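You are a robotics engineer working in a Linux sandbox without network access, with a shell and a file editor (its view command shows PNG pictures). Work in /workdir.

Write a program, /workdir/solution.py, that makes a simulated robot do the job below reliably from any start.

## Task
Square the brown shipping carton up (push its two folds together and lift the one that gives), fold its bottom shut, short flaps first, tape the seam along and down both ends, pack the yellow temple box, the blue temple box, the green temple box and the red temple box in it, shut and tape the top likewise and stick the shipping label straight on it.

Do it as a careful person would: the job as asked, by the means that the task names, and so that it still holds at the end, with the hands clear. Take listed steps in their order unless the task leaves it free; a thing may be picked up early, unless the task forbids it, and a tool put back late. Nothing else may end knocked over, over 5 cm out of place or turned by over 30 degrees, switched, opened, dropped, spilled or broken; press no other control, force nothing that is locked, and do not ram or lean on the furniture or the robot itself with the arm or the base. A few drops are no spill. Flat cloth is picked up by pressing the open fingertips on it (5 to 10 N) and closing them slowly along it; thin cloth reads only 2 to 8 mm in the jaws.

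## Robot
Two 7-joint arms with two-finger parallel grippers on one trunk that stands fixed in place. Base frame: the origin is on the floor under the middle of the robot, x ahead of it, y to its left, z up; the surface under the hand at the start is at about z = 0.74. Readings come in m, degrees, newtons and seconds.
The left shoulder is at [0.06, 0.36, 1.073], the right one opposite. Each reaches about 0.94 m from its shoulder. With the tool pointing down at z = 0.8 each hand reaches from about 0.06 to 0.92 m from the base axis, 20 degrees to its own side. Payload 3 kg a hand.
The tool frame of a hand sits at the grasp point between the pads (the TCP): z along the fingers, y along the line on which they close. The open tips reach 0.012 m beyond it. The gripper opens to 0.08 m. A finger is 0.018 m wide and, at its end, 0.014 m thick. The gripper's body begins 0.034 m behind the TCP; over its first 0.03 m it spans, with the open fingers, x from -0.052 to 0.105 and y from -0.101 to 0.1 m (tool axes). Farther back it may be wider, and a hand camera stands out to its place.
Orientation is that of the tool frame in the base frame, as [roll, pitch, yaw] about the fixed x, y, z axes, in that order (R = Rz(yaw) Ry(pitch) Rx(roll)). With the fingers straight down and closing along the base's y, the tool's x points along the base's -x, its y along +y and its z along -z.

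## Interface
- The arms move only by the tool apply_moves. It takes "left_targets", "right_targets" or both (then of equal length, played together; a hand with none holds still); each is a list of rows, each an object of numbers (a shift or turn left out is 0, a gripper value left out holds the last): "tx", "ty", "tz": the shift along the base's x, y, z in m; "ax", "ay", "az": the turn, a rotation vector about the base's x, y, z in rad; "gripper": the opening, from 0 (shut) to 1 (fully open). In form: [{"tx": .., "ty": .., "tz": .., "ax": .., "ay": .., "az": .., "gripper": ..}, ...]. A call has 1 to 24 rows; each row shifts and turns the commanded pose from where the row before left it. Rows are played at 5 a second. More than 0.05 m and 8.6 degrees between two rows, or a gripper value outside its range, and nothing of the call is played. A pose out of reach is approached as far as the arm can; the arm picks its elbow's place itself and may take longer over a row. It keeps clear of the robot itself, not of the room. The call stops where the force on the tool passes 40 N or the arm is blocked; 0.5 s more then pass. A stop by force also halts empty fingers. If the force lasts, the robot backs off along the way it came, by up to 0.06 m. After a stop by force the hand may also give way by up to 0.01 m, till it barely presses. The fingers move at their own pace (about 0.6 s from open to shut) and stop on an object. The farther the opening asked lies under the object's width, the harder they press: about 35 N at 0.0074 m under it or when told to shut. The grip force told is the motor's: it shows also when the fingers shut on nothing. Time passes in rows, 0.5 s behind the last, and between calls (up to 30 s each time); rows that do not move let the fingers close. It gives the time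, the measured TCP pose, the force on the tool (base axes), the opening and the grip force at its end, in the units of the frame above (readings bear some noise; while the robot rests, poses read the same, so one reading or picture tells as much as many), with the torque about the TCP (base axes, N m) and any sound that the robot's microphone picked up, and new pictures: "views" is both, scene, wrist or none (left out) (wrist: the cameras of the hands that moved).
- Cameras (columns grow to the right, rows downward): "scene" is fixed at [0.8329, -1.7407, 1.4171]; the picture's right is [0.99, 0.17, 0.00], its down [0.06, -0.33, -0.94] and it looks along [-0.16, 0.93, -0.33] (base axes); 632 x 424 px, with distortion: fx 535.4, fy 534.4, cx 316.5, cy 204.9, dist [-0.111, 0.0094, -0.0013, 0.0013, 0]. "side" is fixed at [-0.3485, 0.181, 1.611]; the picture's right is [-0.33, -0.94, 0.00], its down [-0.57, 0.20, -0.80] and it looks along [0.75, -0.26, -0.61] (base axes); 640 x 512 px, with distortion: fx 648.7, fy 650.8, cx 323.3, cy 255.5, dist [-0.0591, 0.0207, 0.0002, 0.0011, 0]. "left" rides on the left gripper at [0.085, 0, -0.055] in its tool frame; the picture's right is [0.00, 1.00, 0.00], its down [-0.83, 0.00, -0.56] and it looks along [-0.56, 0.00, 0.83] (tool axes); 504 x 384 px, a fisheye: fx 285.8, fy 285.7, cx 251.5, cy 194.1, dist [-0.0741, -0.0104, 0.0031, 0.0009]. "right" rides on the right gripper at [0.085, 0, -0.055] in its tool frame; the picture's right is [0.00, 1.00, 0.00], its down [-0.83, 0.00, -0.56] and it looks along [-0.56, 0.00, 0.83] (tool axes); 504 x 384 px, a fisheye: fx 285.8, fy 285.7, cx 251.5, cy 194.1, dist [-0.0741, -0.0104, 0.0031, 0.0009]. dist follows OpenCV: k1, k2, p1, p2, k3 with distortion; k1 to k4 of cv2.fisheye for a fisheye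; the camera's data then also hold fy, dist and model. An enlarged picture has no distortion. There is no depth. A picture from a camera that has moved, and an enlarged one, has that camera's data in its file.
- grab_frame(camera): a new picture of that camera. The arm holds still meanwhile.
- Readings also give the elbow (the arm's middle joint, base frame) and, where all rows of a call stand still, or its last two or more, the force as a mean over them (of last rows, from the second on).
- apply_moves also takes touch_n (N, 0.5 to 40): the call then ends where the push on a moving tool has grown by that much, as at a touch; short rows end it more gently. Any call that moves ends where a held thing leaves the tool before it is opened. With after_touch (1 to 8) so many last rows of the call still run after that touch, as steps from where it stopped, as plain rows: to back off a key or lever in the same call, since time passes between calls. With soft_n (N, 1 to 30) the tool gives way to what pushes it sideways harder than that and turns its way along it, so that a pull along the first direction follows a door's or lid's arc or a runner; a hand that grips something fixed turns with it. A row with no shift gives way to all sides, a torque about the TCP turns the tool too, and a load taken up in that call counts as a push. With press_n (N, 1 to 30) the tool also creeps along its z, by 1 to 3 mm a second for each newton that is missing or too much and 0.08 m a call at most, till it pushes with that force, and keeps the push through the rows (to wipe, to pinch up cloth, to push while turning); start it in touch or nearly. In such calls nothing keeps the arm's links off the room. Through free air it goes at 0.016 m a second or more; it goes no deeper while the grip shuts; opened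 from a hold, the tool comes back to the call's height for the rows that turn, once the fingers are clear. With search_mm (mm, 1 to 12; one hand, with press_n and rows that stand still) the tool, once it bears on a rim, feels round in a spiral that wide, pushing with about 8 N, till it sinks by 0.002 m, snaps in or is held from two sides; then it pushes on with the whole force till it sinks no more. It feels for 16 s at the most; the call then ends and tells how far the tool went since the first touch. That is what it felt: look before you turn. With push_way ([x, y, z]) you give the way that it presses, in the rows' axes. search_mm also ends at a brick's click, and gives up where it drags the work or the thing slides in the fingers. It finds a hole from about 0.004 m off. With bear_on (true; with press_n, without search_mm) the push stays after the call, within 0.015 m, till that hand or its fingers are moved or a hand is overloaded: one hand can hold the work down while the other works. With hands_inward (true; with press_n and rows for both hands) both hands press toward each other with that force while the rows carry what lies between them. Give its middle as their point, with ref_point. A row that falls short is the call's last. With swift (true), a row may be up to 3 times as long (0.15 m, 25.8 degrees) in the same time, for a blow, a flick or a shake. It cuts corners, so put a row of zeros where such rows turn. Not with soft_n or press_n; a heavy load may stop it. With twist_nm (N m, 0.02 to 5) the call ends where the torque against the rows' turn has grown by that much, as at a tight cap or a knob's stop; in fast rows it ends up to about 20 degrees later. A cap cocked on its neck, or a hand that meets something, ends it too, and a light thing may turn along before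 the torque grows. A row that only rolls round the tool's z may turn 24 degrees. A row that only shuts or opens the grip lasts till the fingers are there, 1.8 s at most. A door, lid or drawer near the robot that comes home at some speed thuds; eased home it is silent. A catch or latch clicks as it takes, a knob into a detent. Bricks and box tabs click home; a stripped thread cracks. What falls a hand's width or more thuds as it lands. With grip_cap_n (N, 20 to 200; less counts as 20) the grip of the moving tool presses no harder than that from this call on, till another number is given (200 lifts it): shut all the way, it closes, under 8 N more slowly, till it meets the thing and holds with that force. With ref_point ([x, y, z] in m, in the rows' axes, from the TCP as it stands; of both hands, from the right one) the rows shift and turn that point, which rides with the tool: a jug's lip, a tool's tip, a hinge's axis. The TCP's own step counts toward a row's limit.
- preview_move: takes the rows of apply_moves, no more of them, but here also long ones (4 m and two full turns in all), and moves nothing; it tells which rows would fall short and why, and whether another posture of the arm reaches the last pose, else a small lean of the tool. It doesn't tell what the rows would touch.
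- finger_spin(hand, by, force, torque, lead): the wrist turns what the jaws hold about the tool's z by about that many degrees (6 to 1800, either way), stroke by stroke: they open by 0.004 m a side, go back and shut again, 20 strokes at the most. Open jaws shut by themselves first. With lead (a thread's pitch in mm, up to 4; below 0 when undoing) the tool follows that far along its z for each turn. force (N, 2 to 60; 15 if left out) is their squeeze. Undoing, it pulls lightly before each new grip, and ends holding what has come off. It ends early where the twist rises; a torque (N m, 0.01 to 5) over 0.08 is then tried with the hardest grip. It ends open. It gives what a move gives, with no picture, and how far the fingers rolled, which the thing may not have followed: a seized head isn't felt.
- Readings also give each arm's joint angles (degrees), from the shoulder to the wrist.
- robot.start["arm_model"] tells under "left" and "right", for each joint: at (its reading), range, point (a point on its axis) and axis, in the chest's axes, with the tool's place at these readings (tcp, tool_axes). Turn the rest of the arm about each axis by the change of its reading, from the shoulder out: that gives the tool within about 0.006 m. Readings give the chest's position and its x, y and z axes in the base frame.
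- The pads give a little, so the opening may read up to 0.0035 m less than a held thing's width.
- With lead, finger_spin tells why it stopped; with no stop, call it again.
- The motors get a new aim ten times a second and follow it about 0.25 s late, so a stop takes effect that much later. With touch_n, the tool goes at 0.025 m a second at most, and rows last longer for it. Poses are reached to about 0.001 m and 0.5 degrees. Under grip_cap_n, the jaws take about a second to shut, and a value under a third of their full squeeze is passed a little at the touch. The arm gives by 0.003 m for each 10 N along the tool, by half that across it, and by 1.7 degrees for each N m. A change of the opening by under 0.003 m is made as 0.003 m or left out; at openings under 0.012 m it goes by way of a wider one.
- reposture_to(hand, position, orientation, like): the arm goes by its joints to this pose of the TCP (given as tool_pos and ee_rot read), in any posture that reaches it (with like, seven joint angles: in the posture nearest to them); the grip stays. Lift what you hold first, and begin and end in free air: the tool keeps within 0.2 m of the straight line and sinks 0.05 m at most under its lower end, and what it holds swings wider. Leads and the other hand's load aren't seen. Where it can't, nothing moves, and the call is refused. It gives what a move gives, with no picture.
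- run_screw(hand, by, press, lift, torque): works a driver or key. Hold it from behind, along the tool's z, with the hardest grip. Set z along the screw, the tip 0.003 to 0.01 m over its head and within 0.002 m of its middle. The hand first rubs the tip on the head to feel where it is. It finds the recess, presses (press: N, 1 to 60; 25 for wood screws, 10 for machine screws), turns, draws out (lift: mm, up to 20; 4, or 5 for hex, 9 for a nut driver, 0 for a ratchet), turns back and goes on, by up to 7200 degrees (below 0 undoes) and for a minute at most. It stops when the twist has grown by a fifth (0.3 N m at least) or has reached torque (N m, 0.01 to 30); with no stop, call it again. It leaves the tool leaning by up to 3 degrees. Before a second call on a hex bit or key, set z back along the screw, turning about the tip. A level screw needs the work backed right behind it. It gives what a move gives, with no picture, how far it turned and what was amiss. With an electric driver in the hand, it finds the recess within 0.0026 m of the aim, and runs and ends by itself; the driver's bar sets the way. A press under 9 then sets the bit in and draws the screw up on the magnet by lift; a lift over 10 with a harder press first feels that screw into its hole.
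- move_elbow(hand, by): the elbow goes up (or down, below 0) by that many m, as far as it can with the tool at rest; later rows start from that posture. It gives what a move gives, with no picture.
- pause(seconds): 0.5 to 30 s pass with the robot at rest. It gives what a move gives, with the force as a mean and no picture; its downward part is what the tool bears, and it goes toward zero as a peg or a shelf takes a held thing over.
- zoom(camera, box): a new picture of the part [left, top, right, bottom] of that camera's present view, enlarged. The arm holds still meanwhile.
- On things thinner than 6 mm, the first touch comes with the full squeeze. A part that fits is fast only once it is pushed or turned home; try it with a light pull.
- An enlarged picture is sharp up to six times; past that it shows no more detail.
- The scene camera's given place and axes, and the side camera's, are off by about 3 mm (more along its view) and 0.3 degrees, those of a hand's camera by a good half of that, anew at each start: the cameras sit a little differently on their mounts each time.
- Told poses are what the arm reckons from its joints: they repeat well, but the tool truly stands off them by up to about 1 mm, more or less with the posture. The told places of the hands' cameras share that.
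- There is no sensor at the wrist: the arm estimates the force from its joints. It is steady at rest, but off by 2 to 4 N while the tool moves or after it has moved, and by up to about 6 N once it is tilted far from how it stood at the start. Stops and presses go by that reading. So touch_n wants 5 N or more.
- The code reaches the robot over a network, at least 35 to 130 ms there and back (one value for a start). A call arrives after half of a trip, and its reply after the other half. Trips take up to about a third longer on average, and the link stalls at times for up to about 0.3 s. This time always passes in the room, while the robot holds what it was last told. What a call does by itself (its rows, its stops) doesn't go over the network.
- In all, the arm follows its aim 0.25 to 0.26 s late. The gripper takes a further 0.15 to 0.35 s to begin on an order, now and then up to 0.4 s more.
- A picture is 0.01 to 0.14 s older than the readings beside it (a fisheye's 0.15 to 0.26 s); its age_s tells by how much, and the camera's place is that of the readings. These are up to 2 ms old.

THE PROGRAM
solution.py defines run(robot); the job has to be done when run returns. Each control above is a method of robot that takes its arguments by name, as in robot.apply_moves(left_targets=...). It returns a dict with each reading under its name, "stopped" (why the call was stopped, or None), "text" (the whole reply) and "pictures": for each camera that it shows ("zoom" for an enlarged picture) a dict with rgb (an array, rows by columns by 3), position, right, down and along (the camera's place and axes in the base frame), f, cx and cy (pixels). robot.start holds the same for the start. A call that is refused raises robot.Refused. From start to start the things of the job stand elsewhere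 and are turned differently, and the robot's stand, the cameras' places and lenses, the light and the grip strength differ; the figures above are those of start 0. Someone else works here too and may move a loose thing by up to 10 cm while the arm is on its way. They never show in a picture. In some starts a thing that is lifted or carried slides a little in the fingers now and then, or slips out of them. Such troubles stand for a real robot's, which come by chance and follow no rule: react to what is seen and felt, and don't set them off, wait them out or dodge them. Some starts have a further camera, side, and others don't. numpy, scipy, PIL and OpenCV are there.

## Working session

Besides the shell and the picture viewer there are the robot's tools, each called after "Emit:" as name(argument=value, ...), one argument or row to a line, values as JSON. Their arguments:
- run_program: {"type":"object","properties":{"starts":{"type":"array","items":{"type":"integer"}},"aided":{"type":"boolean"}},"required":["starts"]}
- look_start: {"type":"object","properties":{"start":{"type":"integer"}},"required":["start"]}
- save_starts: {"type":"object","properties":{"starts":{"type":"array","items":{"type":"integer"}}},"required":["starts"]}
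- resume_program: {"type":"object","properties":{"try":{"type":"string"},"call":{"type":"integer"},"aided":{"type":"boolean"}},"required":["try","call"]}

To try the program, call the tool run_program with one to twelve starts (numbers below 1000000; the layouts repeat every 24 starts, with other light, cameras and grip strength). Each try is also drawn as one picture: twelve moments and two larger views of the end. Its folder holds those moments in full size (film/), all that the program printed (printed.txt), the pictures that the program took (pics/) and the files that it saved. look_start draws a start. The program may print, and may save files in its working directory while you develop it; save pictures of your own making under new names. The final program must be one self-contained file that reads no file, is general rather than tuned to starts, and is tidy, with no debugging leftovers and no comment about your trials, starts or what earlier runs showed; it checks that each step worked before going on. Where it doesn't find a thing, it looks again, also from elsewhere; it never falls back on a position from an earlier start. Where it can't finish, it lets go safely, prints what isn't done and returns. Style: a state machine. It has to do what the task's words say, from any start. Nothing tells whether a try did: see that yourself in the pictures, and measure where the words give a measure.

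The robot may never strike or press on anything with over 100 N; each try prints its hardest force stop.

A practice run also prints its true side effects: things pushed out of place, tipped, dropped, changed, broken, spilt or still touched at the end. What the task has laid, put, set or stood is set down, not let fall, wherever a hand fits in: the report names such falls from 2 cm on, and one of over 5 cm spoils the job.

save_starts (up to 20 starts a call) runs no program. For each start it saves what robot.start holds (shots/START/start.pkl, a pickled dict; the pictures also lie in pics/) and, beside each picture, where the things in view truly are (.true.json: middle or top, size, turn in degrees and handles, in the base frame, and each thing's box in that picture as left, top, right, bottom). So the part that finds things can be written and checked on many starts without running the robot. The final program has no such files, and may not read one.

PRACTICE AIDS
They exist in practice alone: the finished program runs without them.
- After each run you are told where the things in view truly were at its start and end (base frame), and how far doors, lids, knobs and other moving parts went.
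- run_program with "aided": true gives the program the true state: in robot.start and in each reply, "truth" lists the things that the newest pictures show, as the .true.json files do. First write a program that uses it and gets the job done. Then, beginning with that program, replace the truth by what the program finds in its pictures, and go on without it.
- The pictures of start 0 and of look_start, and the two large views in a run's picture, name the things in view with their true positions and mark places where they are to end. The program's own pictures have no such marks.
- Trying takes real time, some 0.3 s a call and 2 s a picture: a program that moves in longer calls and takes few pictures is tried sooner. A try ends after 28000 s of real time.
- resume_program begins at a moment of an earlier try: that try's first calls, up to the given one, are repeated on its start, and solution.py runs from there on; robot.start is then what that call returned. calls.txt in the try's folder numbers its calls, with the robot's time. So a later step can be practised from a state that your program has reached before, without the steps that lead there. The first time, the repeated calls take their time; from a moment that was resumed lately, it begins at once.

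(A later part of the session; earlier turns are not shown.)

```bash
cd /workdir; cat src/30_vision.py src/40_arms.py
```

```text
# ---------------------------------------------------------------- vision

FINGER_ROW, BODY_ROW = 252, 360    # the hand's own fingers and its body show below these rows

# A colour is a range of hues and a saturation, in logarithmic chroma against the robot's white.
COLOURS = {"brown": (36, 70, 0.40), "yellow": (71, 100, 0.90), "green": (130, 175, 0.62),
           "blue": (195, 240, 0.58), "red": (-2, 22, 0.85), "orange": (22, 74, 1.02)}


def white_of(picture):
    """The colour of the hand's white body, which fills the bottom of its camera's picture."""
    return np.median(picture["rgb"][-12:-2, 200:300].reshape(-1, 3), axis=0)


class Shot:
    """A picture of a hand camera, with the solids that may hide things in it."""

    def __init__(self, picture, white, hiding=(), last_row=FINGER_ROW):
        self.picture, self.white, self.hiding, self.last_row = picture, white, list(hiding), last_row
        self.pose = Pose(picture["position"], np.column_stack([picture[k] for k in ("right", "down", "along")]))

    def colours_at(self, points):
        """The picture at a grid of points in space, and where it shows them."""
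        cam, c = self.picture, self.pose.local(points)
        radius = np.hypot(c[..., 0], c[..., 1]) + 1e-12
        angle = np.arctan2(radius, c[..., 2])
        scale = angle * np.polyval([*cam["dist"][::-1], 1], angle ** 2) / radius
        u = (cam["cx"] + cam["f"] * scale * c[..., 0]).astype(np.float32)
        v = (cam["cy"] + cam["fy"] * scale * c[..., 1]).astype(np.float32)
        rgb = cv2.GaussianBlur(cam["rgb"].astype(np.float32), (0, 0), 0.7)
        shown = ((u > 1) & (u < rgb.shape[1] - 2) & (v > 1) & (v < self.last_row)
                 & (np.hypot(u - cam["cx"], v - cam["cy"]) < 0.505 * rgb.shape[1]))
        return cv2.remap(rgb, u, v, cv2.INTER_LINEAR), shown


class Patch:
    """Part of a shot, resampled at a grid of points in space."""

    def __init__(self, shot, points):
        self.points = points
        rgb, self.shown = shot.colours_at(points)
        level = np.log((rgb + 4) / (shot.white + 4))
        self.warm, self.yellowish = level[..., 0] - level[..., 1], level[..., 1] - level[..., 2]
        self.hue = np.degrees(np.arctan2(self.yellowish, self.warm))
        self.saturation = np.hypot(self.warm, self.yellowish)
        self.light = (rgb / shot.white).max(axis=-1)

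    def evidence(self, colour):
        """From 1 where the colour shows to -1 where it does not; 0 where that can't be told."""
        low, high, full = COLOURS[colour]
        fits = np.abs(wrap(self.hue - (low + high) / 2)) < (high - low) / 2
        weight = np.clip(4 * self.saturation / full - 2, -1, 1)
        weight = np.where(fits, weight * (self.saturation < 1.8 * full), np.where(weight < 0, -1.0, -0.5))
        return (weight * np.clip(self.light / 0.08 - 1, 0, 1) * self.shown).astype(np.float32)

    def blobs(self, mask):
        """The pixels of each connected part of a mask, largest first."""
        mask = cv2.morphologyEx(mask.astype(np.uint8), cv2.MORPH_OPEN, np.ones((2, 2), np.uint8))
        count, labels, stats, _ = cv2.connectedComponentsWithStats(mask)
        return [labels == i for i in sorted(range(1, count), key=lambda i: -stats[i, cv2.CC_STAT_AREA])[:8]]


class Plan(Patch):
    """A shot laid onto a level plane around a place."""
    CELL = 0.002

    def __init__(self, shot, middle, half):
        steps = np.arange(-half, half, self.CELL)
        x, y = np.meshgrid(steps, steps)
        super().__init__(shot, middle + np.dstack([x, y, 0 * x]))

    def rectangles(self, mask):
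        """For each blob: its middle, its long side's bearing, its length and its width."""
        for blob in self.blobs(mask):
            middle, size, angle = cv2.minAreaRect(self.points[blob][:, :2].astype(np.float32))
            yield np.array(middle), angle + 90 * (size[1] > size[0]), max(size), min(size)


class View(Patch):
    """A shot as a pinhole camera would take it that is aimed at a ball in space."""
    SIZE = 560

    def __init__(self, shot, middle, radius, rim=0.0):
        along = unit(middle - shot.pose.p)
        right = unit(np.cross(shot.pose.R[:, 1], along))
        self.pose = Pose(shot.pose.p, np.column_stack([right, np.cross(along, right), along]))
        self.focal = self.SIZE / 2 / np.tan(np.arcsin(min(radius / np.linalg.norm(middle - shot.pose.p), 0.85)))
        self.enlarged = self.focal / shot.picture["f"]
        self.zoom = shot.picture["f"] / np.linalg.norm(middle - shot.pose.p)      # camera pixels in a metre
        self.blur = max(1.5, rim * self.zoom)      # an outline can't be told within so many of them
        steps = (np.arange(self.SIZE) - self.SIZE / 2) / self.focal
        x, y = np.meshgrid(steps, steps)
        super().__init__(shot, self.pose(np.dstack([x, y, 1 + 0 * x])))
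        self.shown &= self.outline(shot.hiding) == 0

    def outline(self, shapes):
        """The mask of convex shapes, each given by its points."""
        mask = np.zeros((self.SIZE, self.SIZE), np.uint8)
        for points in shapes:
            c = self.pose.local(points)
            if c[:, 2].max() > 0.02:
                pixels = c[:, :2] / np.maximum(c[:, 2:], 0.02) * self.focal + self.SIZE / 2
                cv2.fillConvexPoly(mask, cv2.convexHull(np.round(pixels * 16).astype(np.int32)), 1, shift=4)
        return mask

    def filled(self, weight, shapes):
        """Evidence with the white sticker inside a thing's coloured rim counted as the thing."""
        inside = self.outline(shapes) > 0
        parts = [b & inside for b in self.blobs(weight > 0.3) if (b & inside).sum() > 0.4 * b.sum()]
        if not parts:
            return weight
        core = hull_of(parts)
        paper = np.percentile(self.light[core], 95)
        white = cv2.morphologyEx(((self.light > 0.8 * paper) & (self.saturation < 0.2)).astype(np.uint8),
                                 cv2.MORPH_CLOSE, self.brush(2))
        stickers = [b for b in self.blobs(white) if (b & core).sum() > 0.35 * b.sum() and (b & inside).sum() > 0.97 * b.sum()]
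        whole = hull_of(parts + [cv2.dilate(b.astype(np.uint8), self.brush(0.003 * self.zoom)) > 0 for b in stickers])
        return np.where((cv2.erode(whole.astype(np.uint8), self.brush(0.5)) > 0) & self.shown, np.float32(1), weight)

    def brush(self, radius):
        """A disc with a radius in the camera's own pixels."""
        return cv2.getStructuringElement(cv2.MORPH_ELLIPSE, (2 * int(radius * self.enlarged + 0.5) + 1,) * 2)


def hull_of(masks):
    hull = np.zeros(masks[0].shape, np.uint8)
    cv2.fillConvexPoly(hull, cv2.convexHull(cv2.findNonZero(np.any(masks, axis=0).astype(np.uint8))), 1)
    return hull > 0


def fit(sights, model, guess, spread, pull=0.0, rounds=22):
    """The numbers for which the model's outline covers the most evidence in the sights, which are
    pairs of a view and its evidence; `pull` holds each number to its guess. It also gives how well
    the two sides of the outline agree with the evidence, from -1 to 1."""
    guess, spread = np.array(guess, float), np.array(spread, float)

    def gain(step):
        shapes, total = model(guess + step * spread), 0.0
        for view, weight in sights:
            mask = view.outline(shapes)
            total += cv2.mean(weight, mask)[0] * cv2.countNonZero(mask)
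        return total - np.sum(pull * step ** 2)

    random = np.random.default_rng(0)
    n = len(guess)
    mean, cov, best = np.zeros(n), np.eye(n), (gain(np.zeros(n)), np.zeros(n))
    for _ in range(rounds + 2 * n):
        steps = random.multivariate_normal(mean, cov, 16 + 4 * n)
        gains = np.array([gain(step) for step in steps])
        elite = steps[np.argsort(-gains)[:len(steps) // 4]]
        cov = 0.5 * cov + 0.5 * (elite - mean).T @ (elite - mean) / len(elite)
        mean = elite.mean(axis=0)
        best = max(best, (gains.max(), elite[0]), key=lambda pair: pair[0])
    numbers = guess + best[1] * spread
    return numbers, agreement(sights, model(numbers))


def agreement(sights, shapes):
    """The lesser of how well a band inside and one outside the outline's blur fit the evidence."""
    inner, outer, pixels = [], [], 0
    for view, weight in sights:
        mask, near, far = view.outline(shapes), view.brush(view.blur), view.brush(view.blur + 3)
        inner.append(weight[(cv2.erode(mask, near) > cv2.erode(mask, far)) & view.shown])
        outer.append(-weight[(cv2.dilate(mask, near) < cv2.dilate(mask, far)) & view.shown])
        pixels += min(len(inner[-1]), len(outer[-1])) / view.enlarged ** 2
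    return min(np.concatenate(inner).mean(), np.concatenate(outer).mean()) if pixels > 150 else -1.0


def carton_sights(shots, middle, radius):
    views = [View(shot, middle, radius, BOARD) for shot in shots]      # the board's cut edges are dark
    return [(view, view.evidence("brown")) for view in views]


def find_flat_carton(shot, near):
    plan = Plan(shot, vec(*near[:2], TABLE_Z + 0.006), 0.6)
    for middle, angle, length, width in plan.rectangles(plan.evidence("brown") > 0.3):
        if length > 0.3 and width > 0.18:
            yaw = bearing(middle) - 45 + wrap(angle - bearing(middle) + 45, 180)
            guess = on_table(*middle, yaw)
            sights = carton_sights([shot], guess.p, 0.3)
            found, score = fit(sights, lambda q: corners_of(lying_carton(on_table(*q), 2)),
                               (*guess(-SHORT / 2, 0, 0)[:2], yaw), (0.02, 0.02, 5))
            if score > 0.45:
                return on_table(*found)
    return None


def find_table(shot, carton):
    """A pose on the table's front edge, before the flat carton, with x along the edge."""
    plan = Plan(shot, carton(0.085, -0.1, 0), 0.4)
    place = carton.local(plan.points)
    plain = plan.shown & (plan.saturation < 0.25) & (plan.light > 0.15)
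    tint = cv2.GaussianBlur(plan.warm - plan.yellowish, (0, 0), 1.5)
    beside = plain & (np.abs(place[..., 1]) < 0.05) & (np.abs(np.abs(place[..., 0] - 0.085) - 0.23) < 0.02)
    if not beside.any():
        return None
    weight = np.where(np.abs(tint - np.median(tint[beside])) < 0.08, 1, -1)
    use = plain & (np.abs(place[..., 0] - 0.085) < 0.33) & (place[..., 1] < 0.05)
    points, weight, best = plan.points[use] - carton.p, weight[use], (0, 0, 0)
    for yaw in carton.yaw + np.arange(-25, 25, 0.5):
        depth = points @ rot(Z, yaw)[:, 1]
        order = np.argsort(-depth)
        total = np.cumsum(weight[order])
        best = max(best, (total.max(), yaw, depth[order[total.argmax()]]))
    count, yaw, depth = best
    return on_table(*carton.p[:2], yaw).at(0, depth, 0) if count > 1500 and depth < -0.05 else None


def find_label(shot, near, reach, height, yaw):
    """The white label at a height over the table, with its x within 90 degrees of yaw."""
    plan = Plan(shot, vec(*near[:2], TABLE_Z + height), reach)
    for level in (0.8, 0.68, 0.92, 0.56):
        white = ((plan.light > level) & (plan.saturation < 0.18) & plan.shown).astype(np.uint8)
        for middle, angle, length, width in plan.rectangles(cv2.morphologyEx(white, cv2.MORPH_CLOSE, np.ones((3, 3)))):
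            if abs(length - LABEL[0]) > 0.02 or not -0.012 < width - LABEL[1] < 0.03:
                continue
            guess = on_table(*middle, yaw + wrap(angle - yaw, 180), height)
            view = View(shot, guess.p, 0.11)
            weight = np.clip((view.light - level) / 0.12, -1, 1)
            weight = (np.where(view.saturation < 0.2, weight, -1) * view.shown).astype(np.float32)
            weight[view.outline([guess((CORNERS - 0.5) * LABEL * 0.85)]) > 0] = 1
            found, score = fit([(view, weight)], lambda q: [on_table(*q, height)((CORNERS - 0.5) * LABEL)],
                               (*middle, guess.yaw), (0.006, 0.006, 4), rounds=14)
            if score > 0.45:
                return on_table(*found, height)
    return None


def label_sights(shot, carton):
    """Before the carton's top, the label is what has no colour."""
    top = carton.pose.at(0, 0, carton.top)
    view = View(shot, top(0, 0, 0.02), 0.16)
    view.shown &= view.outline([top((CORNERS - 0.5) * (LONG, SHORT, 0))]) > 0
    return [(view, -np.maximum(view.evidence("brown"), view.evidence("orange")))]


def find_box(shot, colour, near, reach, postures=BOX_POSTURES):
    """The box of this colour on the table, as a block, on whichever face it rests. The search
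    starts from each patch of the colour, and from the pose `near`."""
    plan, results = Plan(shot, near(0, 0, 0.03), reach), []
    rims = cv2.dilate((plan.evidence(colour) > 0.2).astype(np.uint8), np.ones((3, 3), np.uint8))
    guesses = [on_table(*middle, angle) for middle, angle, length, width in plan.rectangles(rims)
               if 0.05 < length < 0.22 and 0.02 < width < 0.12]
    if rims.any() and all(np.linalg.norm(guess.p - near.p) > 0.02 for guess in guesses):
        guesses.append(near)
    for guess in guesses:
        view = View(shot, guess(0, 0, 0.02), 0.12)
        sights = [(view, view.filled(view.evidence(colour), [box_block(guess, BOX + 0.02).corners()]))]
        for size in postures:
            found, score = fit(sights, lambda q: [box_block(on_table(*q), size).corners()],
                               (*guess.p[:2], guess.yaw), (0.012, 0.012, 12), pull=30, rounds=12)
            block = box_block(on_table(*found), size)
            away = np.linalg.norm(block.pose.p - near.p)
            if score > 0.55 and view.shown[view.outline([block.corners()]) > 0].mean() > (0.6 if away < 0.012 else 0.85):
                results.append((score + 0.04 * (size is BOX) - 0.5 * away, block))
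    return max(results, key=lambda result: result[0])[1] if results else None


def gun_sights(shot, gun):
    view = View(shot, gun(0.07, 0, 0), 0.18)
    return [(view, np.maximum(view.evidence("red"), view.evidence("orange")))]


def find_gun(shot, near, reach):
    plan = Plan(shot, vec(*near[:2], TABLE_Z + 0.04), reach)
    mask = np.maximum(plan.evidence("red"), plan.evidence("orange")) > 0.3
    for blob in plan.blobs(cv2.dilate(mask.astype(np.uint8), np.ones((7, 7), np.uint8))):
        blob &= mask
        orange, red = blob & (plan.hue > 45), blob & (plan.hue < 22)
        if min(orange.sum(), red.sum()) * plan.CELL ** 2 < 0.001:
            continue
        roll = plan.points[orange].mean(axis=0)
        away = plan.points[red] - roll
        handle = away[np.linalg.norm(away, axis=1) > 0.08]
        if len(handle) < 50:
            continue
        guess = on_table(*roll[:2], bearing(-handle.mean(axis=0)) - 12, GUN_HEIGHT).at(-0.13, -0.027, 0)
        found, score = fit(gun_sights(shot, guess), lambda q: gun_shapes(on_table(*q, GUN_HEIGHT)),
                           (*guess.p[:2], guess.yaw), (0.015, 0.015, 6))
        if score > 0.4:
            return on_table(*found, GUN_HEIGHT)
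    return None


# ---------------------------------------------------------------- the arms

class Arms:
    """The robot's controls, by poses instead of rows."""

    def __init__(self, robot):
        self.robot, self.now, self.sounds = robot, dict(robot.start), ""
        self.target = {hand: self.pose(hand) for hand in SHOULDER}
        self.white = {hand: white_of(robot.start["pictures"][hand]) for hand in SHOULDER}

    def call(self, control, **arguments):
        try:
            reply = getattr(self.robot, control)(**arguments)
        except self.robot.Refused as refusal:
            raise Trouble(f"the robot refused {control}: {refusal}") from None
        self.now.update(reply)
        self.sounds += f" {reply.get('heard') or ''}"
        return reply

    def pose(self, hand):
        R = Rotation.from_euler("xyz", self.now[hand + "_ee_rot"], degrees=True).as_matrix()
        return Pose(self.now[hand + "_tool_pos"], R)

    def force(self, hand):
        return np.array(self.now[hand + "_ft_force"])

    def opening(self, hand):
        return self.now[hand + "_width"]

    def joints(self, hand):
        return self.now[hand + "_joint angles"]

    def holds_board(self, hand):
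        return 0.0015 < self.opening(hand) < 0.009

    def listen(self):
        """What the microphone picked up since it was last asked."""
        sounds, self.sounds = self.sounds, ""
        return sounds

    def move(self, step=0.04, turn=7.0, rest=0, jaws=None, left=None, right=None, leeway=0.003, **options):
        """Lead the hands through their poses, both in step, by at most `step` and `turn` a row.
        `jaws` gives openings to take on the way, `leeway` how far a row may be out of reach.
        True if a touch that was asked for ended it."""
        paths = {hand: path if isinstance(path, list) else [path]
                 for hand, path in (("left", left), ("right", right)) if path is not None}
        rows, at = {hand: [] for hand in paths}, dict(self.target)
        for i in range(max(map(len, paths.values()))):
            goals = {hand: path[min(i, len(path) - 1)] for hand, path in paths.items()}
            legs = {hand: np.r_[goal.p - at[hand].p, turn_between(at[hand], goal)] for hand, goal in goals.items()}
            count = int(max(max(np.linalg.norm(leg[:3]) / step, np.degrees(np.linalg.norm(leg[3:])) / turn)
                            for leg in legs.values()) * 0.9999) + 1
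            for hand, leg in legs.items():
                row = dict(zip(("tx", "ty", "tz", "ax", "ay", "az"), map(float, leg / count)))
                rows[hand] += [dict(row) for _ in range(count)]
            at.update(goals)
        for hand in paths:
            rows[hand] += [{"tx": 0.0} for _ in range(rest)]
            if jaws and hand in jaws:
                rows[hand][0]["gripper"] = float(np.clip(jaws[hand] / STROKE, 0, 1))
        total, misses = len(next(iter(rows.values()))), []
        for first in range(0, total, 24):
            reply = self.call("apply_moves", **{f"{h}_targets": rows[h][first:first + 24] for h in rows}, **options)
            misses += [max(float(metres), float(degrees) * 0.001) for metres, degrees in
                       re.findall(r"short by ([\d.]+) m and ([\d.]+) degrees", reply["text"])]
            if reply["stopped"] or max(misses, default=0) > leeway:
                self.settle(*paths)
                if "touch_n" in options and "changed" in (reply["stopped"] or ""):
                    return True
                raise Trouble(reply["stopped"] or "a pose is out of reach")
        self.target = at
        if misses:
            self.settle(*paths)
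        return False

    def settle(self, *hands):
        """Go on from where the hands truly are."""
        self.target.update({hand: self.pose(hand) for hand in hands})

    def fly(self, **arguments):
        """A move that ends in free air."""
        self.move(leeway=0.03, **arguments)
        self.settle(*[hand for hand in SHOULDER if arguments.get(hand) is not None
                      and np.linalg.norm(self.pose(hand).p - self.target[hand].p) > 0.003])

    def grip(self, **openings):
        """Set the jaws, and wait till they are there."""
        self.call("apply_moves", **{f"{hand}_targets": [{"gripper": float(np.clip(opening / STROKE, 0, 1))}]
                                    for hand, opening in openings.items()})

    def reposture(self, hand, pose, like):
        angles = Rotation.from_matrix(pose.R).as_euler("xyz", degrees=True)
        reply = self.call("reposture_to", hand=hand, position=pose.p.tolist(), orientation=angles.tolist(),
                          like=[float(angle) for angle in like])
        self.settle(hand)
        if reply["stopped"]:
            raise Trouble(reply["stopped"])
        self.target[hand] = pose

    def shot(self, hand, last_row=FINGER_ROW):
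        picture = self.call("grab_frame", camera=hand)["pictures"][hand]
        other = self.pose(OTHER[hand])
        hiding = [Block(b.pose, b.low - 0.008, b.high + 0.008).corners()
                  for b in hand_blocks(other, self.opening(OTHER[hand]))]
        joints = (other(0, 0, -0.2), np.array(self.now[OTHER[hand] + "_elbow"]))
        hiding.append(np.vstack([joint + (CORNERS - 0.5) * 0.17 for joint in joints]))
        return Shot(picture, self.white[hand], hiding, last_row)
```

```bash
cd /workdir; cat src/50_job.py
```

```text
# ---------------------------------------------------------------- the job

STEPS = ("square the carton", "fold its bottom", "tape its bottom", "pack the boxes", "fold its top", "tape its top",
         "put the tape gun back", "stick the label on straight")
PARKED = {"left": Pose((0.30, 0.26, 1.14), aim(-45)), "right": Pose((0.50, -0.50, 1.12), aim(20))}
PARKED_POSTURE = {"left": (23, -57, 0, 155, 0, 82, -22), "right": (-17, -17, 0, 130, 0, 67, -38)}
NEAR, RIGHT, FAR, LEFT = range(4)
UNBENT = (0.3, 0.3, 0.3, 0.3)                   # how far flaps that were never folded may lean
SHUT = (1, 0, 1, 0)                             # and how far those that are held or taped shut
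TAKING_GUN = (10, 66, -35, 65, 75, 48, 95)      # a posture of the right arm


def ramp(x, start, end):
    return float(np.clip((x - start) / (end - start), 0, 1))


def require(condition, complaint):
    if not condition:
        raise Trouble(complaint)


class Job:
    """Each state is a method that does one step, checks it and names the next state."""

    def __init__(self, robot):
        self.arms, self.to_do = Arms(robot), list(STEPS)
        self.table = self.flat = self.carton = self.label = self.gun = None
        self.gun_home = self.gun_place = None
        self.shear, self.boxes, self.held, self.slot, self.roomy = 2, {}, None, 0.0, True
        self.grip, self.depth, self.since_rip, self.taped = None, 0.0, [], False
        self.label_held = False

    def done(self, step):
        self.to_do = [other for other in self.to_do if other != step]

    def park(self, *hands):
        """Bring hands that are in free air to rest beside the work, with the elbows up."""
        for hand in hands:
            self.arms.reposture(hand, PARKED[hand], PARKED_POSTURE[hand])

    # ---- looking

    def obstacles(self, but=None):
        """The loose things on the table, the feeder and the stand of the packing leaflet."""
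        stand = self.table.at(self.table.local(SHOULDER["left"])[0] + 0.66, 0.338, 0, rot(X, -16))
        return ([block for colour, block in self.boxes.items() if colour != but]
                + feeder_blocks(self.label) + gun_blocks(self.gun) + [Block(stand, (0, 0, 0), (0.55, 0.1, 0.37))])

    def survey(self):
        """Find the flat carton, the table's edge, the tape gun, the label and the boxes."""
        arms, boxes = self.arms, {}
        flat = table = gun = label = None
        for dx, dy in ((0, 0), (0.06, -0.06), (-0.06, -0.04), (0.0, 0.08)):
            arms.fly(right=Pose((0.62 + dx, -0.36 + dy, TABLE_Z + 0.45), aim(45, -5)),
                     left=Pose((0.39 + dx, 0.03 + dy / 2, TABLE_Z + 0.36), aim(-45)), rest=1)
            right, left = arms.shot("right"), arms.shot("left")
            flat = flat or find_flat_carton(right, right.pose.p)
            if flat is None:
                continue
            table = table or find_table(right, flat)
            gun = gun or find_gun(right, flat(0.42, 0, 0), 0.35)
            for shot in (left, right):
                label = label or find_label(shot, flat(-0.25, 0.2, 0), 0.3, FEEDER_TOP, flat.yaw + 90)
                for colour in PACKING_ORDER:
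                    boxes[colour] = boxes.get(colour) or find_box(shot, colour, flat.at(-0.2, 0, 0), 0.38, postures=[BOX])
            if table and gun and label and all(boxes.values()):
                self.flat, self.table, self.label, self.boxes = flat, table, label, boxes
                self.gun = self.gun_home = gun
                return "open_tube"
        raise Trouble("not all the things of the job can be seen")

    def take_viewpoints(self, middle):
        """Both hands look at a point: the right one from the front, the left one from the left."""
        yaw = self.table.yaw
        self.arms.fly(right=looking_at(middle, 0.42, aim(yaw + 80, 5)),
                      left=looking_at(middle, 0.46, aim(yaw, 25)), rest=1)
        return [self.arms.shot(hand) for hand in SHOULDER]

    def see_lying(self, shots, spread=0.012):
        sights = carton_sights(shots, self.flat(0.08, 0, 0.03), 0.29)
        found, score = fit(sights, lambda q: corners_of(lying_carton(on_table(*q[:3]), abs(q[3]))),
                           (*self.flat.p[:2], self.flat.yaw, self.shear), (spread, spread, 3, 2 + self.shear / 3))
        require(score > 0.5, "the lying carton is not where it was")
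        self.flat, self.shear = on_table(*found[:3]), abs(found[3]) if abs(found[3]) > 4.5 else 2

    def see_carton(self, shots=None, spread=0.012, shear=1.0, flaps=(3, 3, 3, 3)):
        """Measure the standing carton, starting from what is expected of it."""
        old = self.carton
        shots = shots or self.take_viewpoints(old.pose(0, 0, old.crease - 0.02))

        def carton(q):
            return Carton(on_table(*q[:3]), old.upright, q[3], q[4:])

        sights = carton_sights(shots, old.pose(0, 0, old.waist + 0.02), 0.25 + spread)
        for widen in (1, 3):
            found, score = fit(sights, lambda q: corners_of(carton(q).boards()),
                               (*old.pose.p[:2], old.pose.yaw, old.shear, *old.flaps),
                               (spread * widen, spread * widen, 3 * widen, shear, *flaps),
                               pull=vec(0, 0, 0, 40, 40, 40, 40, 40))
            if score > 0.5:
                self.carton = carton(found)
                return self.carton
        raise Trouble("the standing carton is not where it was")

    # ---- erecting the carton

    def squeeze_poses(self, y, shear, give=0.0):
        """Both hands at the folds of the lying carton while it is opened to a shear. Late in the
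        stroke the left fold is lifted too, so that the rising wall clears the left hand."""
        late = ramp(shear, 35, 70)
        tilt = 9.5 * late
        left = self.flat.at(LONG * (0.5 - cos(tilt)) - 0.001, y, LONG * sin(tilt) + 0.005,
                            aim(0, 28 * late), TOE - Z * 0.004)
        right = self.flat.at(LONG / 2 + SHORT * cos(shear - tilt) + BOARD * sin(shear) + give, y,
                             BOARD + SHORT * sin(shear - tilt),
                             aim(0, 16 - 14 * late, 6 - 6 * late), HEEL - Z * 0.0055)
        return left, right

    def open_tube(self):
        """Push the two folds together and lift the one that gives."""
        arms, skin, others = self.arms, hand_skin(0), self.obstacles()

        def room(y):
            poses = [pose.moved(self.flat.R[:, 0] * shift) for shear in (2, 50, 84)
                     for pose, shift in zip(self.squeeze_poses(y, shear), (-0.005, 0.008))]
            return min(min(clearance(pose(skin), others) for pose in poses), 0.012) - 0.05 * abs(y + 0.01)

        for _ in range(3):
            planned, y = self.flat, max(np.arange(-0.035, 0.036, 0.005), key=room)
            left, right = self.squeeze_poses(y, self.shear)
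            along = self.flat.R[:, 0]
            arms.fly(left=left.moved(Z * 0.13), right=right.moved(Z * 0.13), jaws={"left": 0, "right": 0}, rest=1)
            self.see_lying([arms.shot(hand) for hand in SHOULDER])
            if np.linalg.norm(self.flat.p - planned.p) < 0.01:
                break
        left, right = self.squeeze_poses(y, self.shear)
        arms.move(left=[left.moved(Z * z - along * 0.005) for z in (0.05, 0.012)],
                  right=[right.moved(Z * z + along * 0.007) for z in (0.05, 0.012)], step=0.02)
        arms.move(left=[left.moved(-along * 0.005), left], right=right.moved(along * 0.007), step=0.002)
        free = arms.force("right") - arms.force("left")
        for give in np.arange(-0.003, -0.02, -0.002):
            arms.move(right=right.moved(along * give), step=0.002)
            if (arms.force("right") - arms.force("left") - free) @ along > 18:
                break
        stroke = [self.squeeze_poses(y, s, give + 0.005 * ramp(s, 20, 50))
                  for s in (5, 10, 20, 35, 45, 55, 65, 75, 84, 70, 55, 45)]
        left, right = map(list, zip(*stroke))
        left.append(left[-1].moved(Z * 0.01 - along * 0.008))
        right += [self.squeeze_poses(y, s, give + more)[1] for s, more in ((35, 0.016), (28, 0.032))]
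        arms.move(left=left[:9], right=right[:9], step=0.009, turn=3)
        arms.move(left=left[9:], right=right[9:], step=0.012, turn=4)
        arms.fly(left=left[-1].moved(Z * 0.16 - along * 0.01), right=right[-1].moved(Z * 0.14 + along * 0.02))
        self.shear = 32
        self.see_lying(self.take_viewpoints(self.flat(0.075, 0, 0.04)))
        require(self.shear > 17, "the carton did not stay open")
        return "stand_up"

    def stand_up(self):
        """Pinch the upper bottom flap and swing the carton onto its top flaps."""
        arms, flat = self.arms, self.flat
        x, height = SHORT / 2 * cos(self.shear) + 0.015, 1.5 * BOARD + SHORT * sin(self.shear)
        half = WALL / 2 + FLAP
        length = 2 * half - 0.011
        middle_y = np.clip(flat.local(self.table(self.table.local(flat(x, 0, 0))[0], 0.15, 0))[1], -0.09, 0.06)

        def holding(y, z, pitch):
            return flat.at(x, y, z, aim(0, 0, 90 - pitch))

        pitch = next(p for p in range(28, 50, 2) if height + 0.035 * sin(p) - 0.101 * cos(p) > 0.008 or p == 48)
        pinch = holding(half - length, height, pitch)
        back = -flat.R[:, 1]
        arms.fly(right=flat.at(x, -0.2, 0.26, aim(0, 0, 20)), jaws={"right": 0.036})
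        arms.reposture("right", pinch.moved(back * 0.06 + Z * 0.07), (-50, 25, 35, 134, 95, 36, -60))
        arms.move(right=[pinch.moved(back * 0.045 + Z * 0.012), pinch], step=0.015)
        arms.move(right=pinch.moved(Z * 0.01), jaws={"right": 0}, step=0.002, rest=3)
        foot = middle_y - SHORT / 2 * sin(self.shear)
        swing = [holding(half + (foot - half) * t / 90 - length * cos(t) + height * sin(t),
                         length * sin(t) + height * cos(t) + 0.012, max(pitch, t)) for t in range(15, 91, 15)]
        arms.move(right=swing[0], step=0.015, turn=5)
        require(arms.holds_board("right"), "the flap is not in the jaws")
        arms.move(right=swing[1:], step=0.025, turn=5)
        arms.move(right=swing[-1].moved(-Z * 0.010), step=0.004)
        arms.grip(right=0.036)
        arms.fly(right=swing[-1].moved(Z * 0.07))
        self.carton = Carton(flat.at(x - 0.015, middle_y, 0), False, self.shear + 7)
        self.see_carton(shear=6)
        return "square"

    def work_poses(self):
        """Places for folding and taping, the best for both hands' reach first."""
        start = self.table.local(SHOULDER["left"])[0] + 0.81
        return [self.table.at(start + shift, 0.133, 0, rot(Z, -15)) for shift in np.arange(0, 0.12, 0.01)]

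    def work_pose(self):
        outline = Block(Pose(), (-LONG / 2, -SHORT / 2, 0), (LONG / 2, SHORT / 2, 0.03)).skin()
        poses = self.work_poses()
        return next((pose for pose in poses if clearance(pose(outline), self.obstacles()) > 0.018), poses[-1])

    def square(self):
        """Take both short flaps and bend the carton past square, so that it springs back to it."""
        arms, carton, goal = self.arms, self.carton, self.work_pose()
        rim = carton.crease - INSET + FLAP

        def holding(pose, shear, z, offset):
            across = vec(cos(shear), sin(shear), 0)
            half = vec(LONG / 2 + BOARD / 2 * sin(shear), -BOARD / 2 * cos(shear), 0) - 0.01 * across
            middle = Z * (rim - 0.005 + z) - offset * across
            return pose.at(*(middle - half), aim(shear - 180, -19)), pose.at(*(middle + half), aim(shear, 10))

        offset = next(e for e in np.arange(0, 0.06, 0.01)
                      if slack("left", holding(carton.pose, carton.shear, 0.045, e)[0]) > 0.012 or e > 0.045)
        aloft = self.work_poses()[0].at(-offset, 0.01, 0)

        def holding_between(a, b, share, shear, z=0.045):
            pose = on_table(*(a.p + share * (b.p - a.p))[:2], a.yaw + share * wrap(b.yaw - a.yaw))
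            return holding(pose, shear, z, offset)

        left, right = holding(carton.pose, carton.shear, 0, offset)
        over = left.moved(Z * 0.05 - left.R[:, 2] * 0.03)
        arms.fly(left=[Pose(over.p + Z * 0.05 - self.table.R[:, 0] * 0.15, aim(self.table.yaw - 80)), over],
                 right=[right.moved(Z * 0.12 + self.table.R[:, 0] * 0.03), right.moved(Z * 0.06)],
                 jaws={"left": 0.034, "right": 0.034})
        arms.move(left=[left.moved(Z * 0.03), left], right=[right.moved(Z * 0.03), right], step=0.015)
        arms.grip(left=0, right=0)
        require(all(map(arms.holds_board, SHOULDER)), "a short flap is not in the jaws")
        path = [holding_between(carton.pose, aloft, ramp(s, carton.shear, 90), s)
                for s in np.linspace(carton.shear, 137, 12)]
        path += [holding_between(aloft, goal, ramp(s, 115, 88), s) for s in (125, 110, 98, 88)]
        path += [holding(goal, 88, z, offset) for z in (0.008, 0)]
        left, right = map(list, zip(*path))
        arms.move(left=left, right=right, step=0.015, turn=5)
        arms.grip(left=0.034, right=0.034)
        arms.fly(left=left[-1].moved(Z * 0.06), right=right[-1].moved(Z * 0.06))
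        arms.fly(left=Pose(left[-1].p + Z * 0.12 - self.table.R[:, 0] * 0.12, aim(self.table.yaw - 60)),
                 right=right[-1].moved(Z * 0.18))
        self.carton = Carton(goal, False, 88)
        require(self.see_carton(shear=4).shear > 80, "the carton is not square")
        self.done("square the carton")
        return "fold_short_flaps"

    # ---- folding

    def fold_short_flaps(self):
        """Lead each short flap in by its rim, so far that it stays nearly shut."""
        arms = self.arms
        for side, flap in ((1, RIGHT), (-1, LEFT)):
            carton = self.carton
            if carton.flaps[flap] > 62:
                continue

            def pressing(angle):
                reach, out = (FLAP - 0.002, 0.008) if angle <= 90 else (0.059, -FINGER)
                return carton.pose.at(side * (LONG / 2 + 0.0015 - reach * sin(angle) + out), 0.029,
                                      carton.crease - INSET + reach * cos(angle) + 0.002 * sin(angle), aim(90), TIP)

            first = carton.flaps[flap]
            arms.fly(left=PARKED["left"], right=pressing(first).moved(Z * (0.12 - FLAP * cos(first))),
                     jaws={"right": 0}, rest=1)
            arms.move(right=[pressing(first).moved(Z * 0.008), pressing(first)], step=0.006)
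            arms.move(right=[pressing(a) for a in (8, 16, 24, 35, 45, 55, 65, 78, 90) if a > first], step=0.009)
            arms.move(right=[pressing(a) for a in (100, 110, 120, 130, 134 if carton.upright else 138)], step=0.005, touch_n=12)
            arms.move(right=arms.target["right"].moved(Z * 0.07), step=0.015)
            arms.fly(right=pressing(90).moved(Z * 0.14))
            carton.flaps[flap] = 72
            self.see_carton(flaps=[10 if i == flap else 3 for i in range(4)])
            require(self.carton.flaps[flap] > 62, "a short flap did not stay down")
        return "fold_long_flaps"

    def fold_long_flaps(self):
        """Hold the short flaps down, fold the long ones over them and keep the seam shut."""
        arms, carton = self.arms, self.carton
        at, crease, hinge = carton.pose.at, carton.crease, SHORT / 2 + BOARD / 2

        def pushing_far(angle):
            return at(-0.102, hinge - 0.058 * sin(angle) + 0.002 * cos(angle) + FINGER,
                      crease + 0.058 * cos(angle) + 0.002 * sin(angle), aim(0, 55), HEEL)

        def pressing_near(angle):
            return at(0.03, (FLAP - 0.002) * sin(angle) - hinge - 0.004,
                      crease + (FLAP - 0.002) * cos(angle) + 0.002 * sin(angle), aim(90), TIP)

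        lean, hold = min(carton.flaps[FAR], 0) - 12, at(0, -0.04, crease - 0.006, aim(90), TIP)
        arms.fly(right=hold.moved(Z * 0.125), left=at(-0.26, 0.06, crease + 0.15, aim(0, 45)),
                 jaws={"right": STROKE, "left": 0}, rest=1)
        arms.move(right=hold.moved(Z * 0.04), step=0.02)
        arms.move(right=hold, step=0.008)
        arms.move(left=[pushing_far(lean).moved(carton.pose.R @ vec(-0.068, 0, 0.022)), pushing_far(lean)], step=0.025)
        arms.move(left=[pushing_far(a) for a in (0, 10, 20, 30, 45, 60, 75, 90)]
                  + [at(-0.102, 0.0425, crease - 0.0025, aim(0, 55), HEEL)], step=0.008)
        require(arms.force("left")[2] < 20, "the far flap does not go down")
        arms.fly(right=hold.moved(Z * 0.125), step=0.03)
        arms.move(right=[pressing_near(0).moved(Z * 0.035), pressing_near(0).moved(Z * 0.008)],
                  jaws={"right": 0}, step=0.015, rest=2)
        arms.move(right=[pressing_near(a) for a in (0, 8, 16, 24, 35, 45, 55, 65, 78, 90)]
                  + [at(0.03, 0, crease - 0.001, aim(90), TIP)], step=0.007)
        arms.move(left=[at(-0.102, 0.04, crease + 0.028, aim(0, 55), HEEL), self.holding_seam(0.03)],
                  jaws={"left": 0.048}, step=0.015, rest=2)
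        arms.move(left=self.holding_seam(-0.008), step=0.007)
        arms.move(right=at(0.04, 0, crease + 0.06, aim(90)))
        carton.flaps[:], self.taped = 90, False
        self.see_shut_carton()
        self.done("fold its top" if carton.upright else "fold its bottom")
        return "find_gun_home"

    def see_shut_carton(self):
        """Measure the shut carton with the right hand alone; the left one may be holding it."""
        pose = self.carton.pose
        self.arms.fly(right=looking_at(pose(0.04, 0, self.carton.crease), 0.3, aim(pose.yaw + 90, 20)), rest=1)
        self.see_carton([self.arms.shot("right")], spread=0.006, flaps=SHUT)

    def holding_seam(self, height):
        """The left hand's open fingers on both long flaps, at their left end."""
        return self.carton.pose.at(-0.1, 0, self.carton.crease + height, aim(0, 50), HEEL)
```

```bash
cd /workdir; cat src/60_tape.py
```

```text
    # ---- taping

    def see_gun(self):
        """Find the lying tape gun, from further places if need be."""
        for yaw, pitch, distance in ((-5, 20, 0.36), (20, 15, 0.42), (-25, 25, 0.46)):
            view = looking_at(self.gun(GUN_MIDDLE), distance, aim(yaw, pitch))
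            self.arms.fly(right=within_reach("right", view), jaws={"right": STROKE}, rest=1)
            found = find_gun(self.arms.shot("right"), self.gun(GUN_MIDDLE), 0.35)
            if found:
                self.gun = found
                return found
        raise Trouble("the tape gun can't be seen")

    def swing_gun(self, angle):
        """Turn the lying gun about its roll, with one finger at the end of its handle: the far
        finger of the open hand pulls (angle below 0), the shut fingers push."""
        arms, gun, pull = self.arms, self.gun, angle < 0
        farthest = gun if pull else gun.at(*GUN_PIVOT, rot(Z, angle), GUN_PIVOT)

        def touching(turn, yaw, gap=0.0):
            place = gun.at(*GUN_PIVOT, rot(Z, turn), GUN_PIVOT)(-0.046, (0.013 + gap) * np.sign(angle), 0.004)
            return Pose(place + rot(Z, yaw) @ Y * (STROKE / 2 if pull else FINGER), aim(yaw, 40))

        yaws = farthest.yaw - np.arange(20, 41, 4)
        yaw = next((y for y in yaws if slack("right", touching(max(angle, 0), y, 0.007)) > 0.006), yaws[-1])
        start = touching(0, yaw, 0.007 if pull else 0.012)
        arms.fly(right=within_reach("right", start.moved(Z * 0.07)), jaws={"right": STROKE * pull}, rest=2)
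        arms.move(right=start, step=0.015)
        arms.move(right=[touching(turn, yaw) for turn in np.linspace(0, angle, 6)], step=0.012)
        end = touching(angle, yaw, 0.008)
        arms.fly(right=[end, end.moved(Z * 0.07 - rot(Z, yaw) @ X * 0.02)], step=0.02)

    def find_gun_home(self):
        """Where someone has moved the gun to, it belongs from now on."""
        last = self.gun
        if np.linalg.norm(self.see_gun()(GUN_MIDDLE) - last(GUN_MIDDLE)) > 0.02 or self.gun_place is None:
            self.gun_home, self.gun_place = self.gun, None
        return "take_gun"

    def take_gun(self):
        """Swing the gun's handle into reach, grip it behind the roll and lift it."""
        arms = self.arms

        def can_take(gun, margin):
            return (slack("right", gun @ GUN_GRIP) > margin
                    and wrap(gun.yaw - bearing(gun.p - SHOULDER["right"])) < 48 - 400 * margin)

        if not can_take(self.gun, 0.003):
            self.swing_gun(next((a for a in range(-6, -46, -2)
                                 if can_take(self.gun.at(*GUN_PIVOT, rot(Z, a), GUN_PIVOT), 0.012)), -45))
            require(can_take(self.see_gun(), 0.003), "the tape gun is out of reach")
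        arms.reposture("right", (self.gun @ GUN_GRIP).moved(Z * 0.09), TAKING_GUN)
        gun = find_gun(arms.shot("right", BODY_ROW), self.gun(GUN_MIDDLE), 0.25)
        if gun is None or np.linalg.norm(gun.p - self.gun.p) > 0.015:
            return "find_gun_home"
        self.gun, self.gun_place, grip = gun, self.gun_place or gun, gun @ GUN_GRIP
        arms.move(right=[grip.moved(Z * 0.03), grip], jaws={"right": 0.05}, step=0.015)
        arms.grip(right=0)
        self.grip = GUN_GRIP
        arms.move(right=[grip.moved(Z * 0.02), grip.moved(Z * 0.1 - gun.R[:, 0] * 0.02)], step=0.015, rest=1)
        self.see_gun_in_hand()
        return "lay_gun_down" if self.taped else "bring_gun"

    def holds_gun(self):
        return self.grip is not None and 0.018 < self.arms.opening("right") < 0.032

    def see_gun_in_hand(self):
        """Measure how the gun sits in the jaws: it may slide and tilt between the pads."""
        require(self.holds_gun(), "the tape gun is not in the jaws")
        shot = self.arms.shot("right", BODY_ROW)
        shot.hiding.clear()
        ideal, pads = self.arms.pose("right") @ GUN_GRIP.inverse(), GUN_GRIP.p

        def seat(q):
            return ideal.at(*(pads + q[:3]), rot(Y, q[3]) @ rot(Z, q[4]), pads)

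        view = View(shot, ideal(0.095, 0.015, 0.02), 0.07)
        found, score = fit([(view, view.evidence("red"))], lambda q: gun_red_shapes(seat(q)), np.zeros(5),
                           (0.007, 0.001, 0.003, 3, 1), pull=vec(0, 30, 30, 0, 30), rounds=30)
        require(score > 0.2, "the tape gun sits badly in the jaws")
        self.grip = seat(found * (1, 0, 1, 1, 0)).inverse() @ self.arms.pose("right")

    def rolling(self, x, z, swing):
        """The right hand's pose for the gun's roller at x, z in the plane of the seam, with the
        gun's head swung to the right from straight down."""
        R = np.column_stack([vec(sin(swing), 0, -cos(swing)), vec(cos(swing), 0, sin(swing)), -Y])
        return self.carton.pose.at(x, 0, z, R, ROLLER) @ self.grip

    def carrying_gun(self):
        """Poses and postures from the gun's place to the carton's right end; the elbow swings over."""
        at = self.carton.pose.at
        return [(at(0.27, -0.04, 0.28, rot(Z, 100) @ GUN_GRIP.R), (30, 35, -55, 95, 70, 55, 95)),
                (at(0.24, -0.08, 0.33, rot(Z, 125) @ GUN_GRIP.R), (-15, 10, 0, 105, 35, 55, 85)),
                (at(0.24, -0.08, 0.33, rot(Z, 160) @ GUN_GRIP.R), (-65, 30, 60, 100, 0, 80, 70)),
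                (self.rolling(0.16, 0.25, -60), (-80, 55, 80, 100, 25, 42, -30))]

    def carry_gun(self, pose, like):
        self.arms.reposture("right", pose, like)
        require(self.holds_gun(), "the tape gun has left the jaws")

    def bring_gun(self):
        for pose, like in self.carrying_gun():
            self.carry_gun(pose, like)
        return "tape_right_end"

    def on_seam(self, station, lift=0.0):
        """The hand's pose at a station of the tape's way: its length from the middle of the seam
        (to the right), how far the board there faces right from up, and the gun's swing."""
        length, facing, swing = station
        out = ROLLER_RADIUS + lift
        return self.rolling(np.clip(length, -END, END) + out * sin(facing),
                            self.carton.top - max(abs(length) - END, 0) + out * cos(facing), swing)

    def bear_on(self, station):
        """Set the roller's aim so deep that the board holds the roller back by ROLLER_BITE."""
        arms, roller = self.arms, self.grip.local(ROLLER)
        outward = self.carton.pose.R @ vec(sin(station[1]), 0, cos(station[1]))
        for _ in range(8):
            missing = ROLLER_BITE - (arms.pose("right")(roller) - arms.target["right"](roller)) @ outward
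            if abs(missing) < 0.0009:
                return
            self.depth += np.clip(missing, -0.004, 0.0028)
            arms.move(right=self.on_seam(station, -self.depth), step=0.002)
        raise Trouble("the roller finds no firm board")

    def set_roller(self, station):
        """From just off the board, look how the gun sits and set the roller down."""
        self.arms.move(right=self.on_seam(station, 0.007), step=0.01, rest=1)
        self.see_gun_in_hand()
        self.arms.move(right=[self.on_seam(station, 0.006), self.on_seam(station)], step=0.003)
        self.depth, self.since_rip = 0.0, [station]

    def lay_tape(self, *stations):
        """Roll on through the stations. The roll rips for each 2 cm that it pays out; where the
        tape snaps or stays silent, the roller starts again where it last ripped."""
        arms, ahead, faults = self.arms, [], 0
        for a, b in zip((self.since_rip[-1], *stations), stations):
            ahead += list(np.linspace(a, b, int(abs(b[0] - a[0]) / 0.017) + 2)[1:])
        while ahead:
            passed = self.since_rip
            self.bear_on(passed[-1])
            passed.append(ahead.pop(0))
            arms.move(right=self.on_seam(passed[-1], -self.depth), step=0.004, turn=4)
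            heard = arms.listen()
            if ("snap" in heard and len(passed) > 2) or (abs(passed[-1][0] - passed[0][0]) > 0.04 and "rip" not in heard):
                faults += 1
                require(faults < 4, "the tape does not stick")
                arms.move(right=[self.on_seam(station, 0.007) for station in passed[::-1]], step=0.01)
                self.set_roller(passed[0])
                ahead = passed[1:] + ahead
            elif "rip" in heard:
                self.since_rip = passed[-1:]

    def tape_right_end(self):
        """Start the strip low on the right wall and roll it up over the edge."""
        arms, first, last = self.arms, (END + 0.051, 90, -55), (END - 0.004, 0, -52)
        arms.move(right=[self.on_seam((END, 90, -60), 0.025), self.on_seam(first, 0.02)], step=0.02)
        self.set_roller(first)
        self.lay_tape((END + 0.03, 90, -64), (END + 0.002, 90, -64))
        arms.move(right=self.on_seam((END, 65, -62), -0.6 * self.depth - 0.001), step=0.003)
        self.depth, self.since_rip = 0.0025, [last]
        arms.move(right=[self.on_seam(station, -self.depth) for station in ((END, 35, -58), last)], step=0.003)
        return "tape_seam"

    def tape_seam(self):
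        """Roll on to the left edge; the left hand lets go of the seam on the way."""
        arms = self.arms
        self.lay_tape((0.1, 0, -38))
        for station in ((0.075, 0, -27), (0.06, 0, -20), (0.045, 0, -12)):
            self.lay_tape(station)
            for _ in range(5):      # with the elbow low, the wrist turns over instead of bending back
                if arms.joints("right")[4] > -70 and arms.now["right_elbow"][2] > 1.14:
                    arms.call("move_elbow", hand="right", by=-0.035)
        self.lay_tape((0.03, 0, -5), (-0.01, 0, 0))
        waiting = self.steadying(0.28, -0.12)
        arms.move(left=arms.target["left"].moved(Z * 0.04 - self.carton.pose.R[:, 0] * 0.02), step=0.015)
        arms.fly(left=waiting, jaws={"left": 0})
        arms.reposture("left", waiting, (35, 15, -5, 85, 35, 75, -155))
        self.lay_tape((0.01 - END, 0, 12))
        return "tape_left_end"

    def steadying(self, height, shift=0.0):
        """The left hand's shut fingers on the far flap, with the arm over the tape gun."""
        return self.carton.pose.at(shift - 0.053, 0.062, self.carton.top + height, aim(-50, 30) @ rot(Z, 70), TIP)

    def tape_left_end(self):
        """Steady the carton, roll the strip down the left wall and tear it off."""
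        arms, swing = self.arms, 74 if self.carton.upright else 82
        first, last = (-END - 0.005, -90, swing), (-END - 0.066, -90, swing)
        arms.move(right=[self.on_seam((0.01 - END, 0, s), 0.009) for s in np.linspace(12, swing, 5)], step=0.02)
        arms.move(left=[self.steadying(0.07), self.steadying(0.012)], step=0.025)
        arms.move(left=self.steadying(-0.0065), step=0.004)
        arms.move(right=[self.on_seam((-END, facing, swing), 0.008) for facing in (-30, -60, -90)], step=0.006)
        self.set_roller(first)
        self.lay_tape(last)
        arms.move(right=self.on_seam(last, 0.02), step=0.01)
        arms.move(left=self.steadying(0.04), step=0.015)
        arms.fly(left=self.steadying(0.28, -0.12))
        arms.move(right=[self.rolling(-0.17, self.carton.top + 0.01, 65), self.rolling(-0.16, self.carton.top + 0.09, 35)], step=0.02)
        require("snap" in arms.listen(), "the tape did not tear off")
        self.taped = True
        self.done("tape its top" if self.carton.upright else "tape its bottom")
        return "return_gun"

    def return_gun(self):
        """Carry the gun back from over the carton; the wrist turns back on the way."""
        arms, way = self.arms, self.carrying_gun()[::-1]
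        if arms.joints("right")[4] < -50:
            arms.move(right=[self.rolling(0, self.carton.top + 0.08, 10), self.rolling(0.15, 0.25, 2)], step=0.03)
            way.insert(0, (self.rolling(0.16, 0.25, -25), (-82, 62, 88, 110, -15, 22, -30)))
        start = min(range(len(way)), key=lambda i: np.abs(np.subtract(way[i][1], arms.joints("right"))).sum())
        for pose, like in way[start:]:
            self.carry_gun(pose, like)
        return "lay_gun_down"

    def lay_gun_down(self):
        """Lay the gun down where it was taken; if the seam is not taped yet, it is taken anew."""
        arms = self.arms
        self.see_gun_in_hand()
        down = self.gun_place @ self.grip
        self.carry_gun(down.moved(Z * 0.09), TAKING_GUN)
        arms.move(right=down.moved(Z * 0.02), step=0.015)
        arms.move(right=down, step=0.005, touch_n=12)
        arms.grip(right=0.05)
        self.gun, self.grip = self.gun_place, None
        arms.fly(right=down.moved(Z * 0.1))
        if not self.taped:
            return "look_again_for_gun"
        arms.fly(left=PARKED["left"])
        return "tidy_gun" if self.carton.upright else "turn_over"

    def tidy_gun(self):
        """Swing the gun's handle back to how it lay."""
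        home = self.gun_home
        for _ in range(3):
            angle = wrap(home.yaw - self.see_gun().yaw)
            if abs(angle) < 12:
                break
            self.swing_gun(np.clip(angle - 4 * np.sign(angle), -35, 35))
        require(abs(angle) < 28 and np.linalg.norm(self.gun(GUN_MIDDLE) - home(GUN_MIDDLE)) < 0.045,
                "the tape gun is not back in its place")
        self.done("put the tape gun back")
        return "take_label"

    def recover_taping(self):
        """Take the roller off the carton. A gun that is still held is laid down and taken anew."""
        arms, carton = self.arms, self.carton
        arms.settle("left", "right")
        if np.linalg.norm(arms.pose("left").p - self.holding_seam(0).p) > 0.03 and arms.pose("left").p[2] < carton.top + TABLE_Z + 0.2:
            arms.move(left=arms.target["left"].moved(Z * 0.04), step=0.015)
            arms.fly(left=self.steadying(0.28, -0.12))
        gun = arms.pose("right") @ (self.grip or GUN_GRIP).inverse()
        x, _, z = carton.pose.local(gun(ROLLER))
        aside = carton.pose.R[:, 0] * np.sign(x) * 0.015 * (z < carton.top)
        if self.holds_gun() and gun.R[2, 2] > 0.7 and gun.p[2] < TABLE_Z + 0.2:
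            arms.fly(right=arms.target["right"].moved(Z * 0.03), step=0.015)
            return "lay_gun_down"
        arms.fly(right=[arms.target["right"].moved(aside + Z * rise) for rise in (0, max(carton.top + 0.06 - z, 0))], step=0.02)
        if self.holds_gun():
            return "return_gun"
        self.gun, self.grip = on_table(*gun(GUN_MIDDLE)[:2], self.gun.yaw, GUN_HEIGHT).at(*-GUN_MIDDLE), None
        self.park("right")
        return "look_again_for_gun"

    def look_again_for_gun(self):
        """After a mishap, measure the carton and the gun anew."""
        self.see_shut_carton()
        self.see_gun()
        return "take_gun"
```

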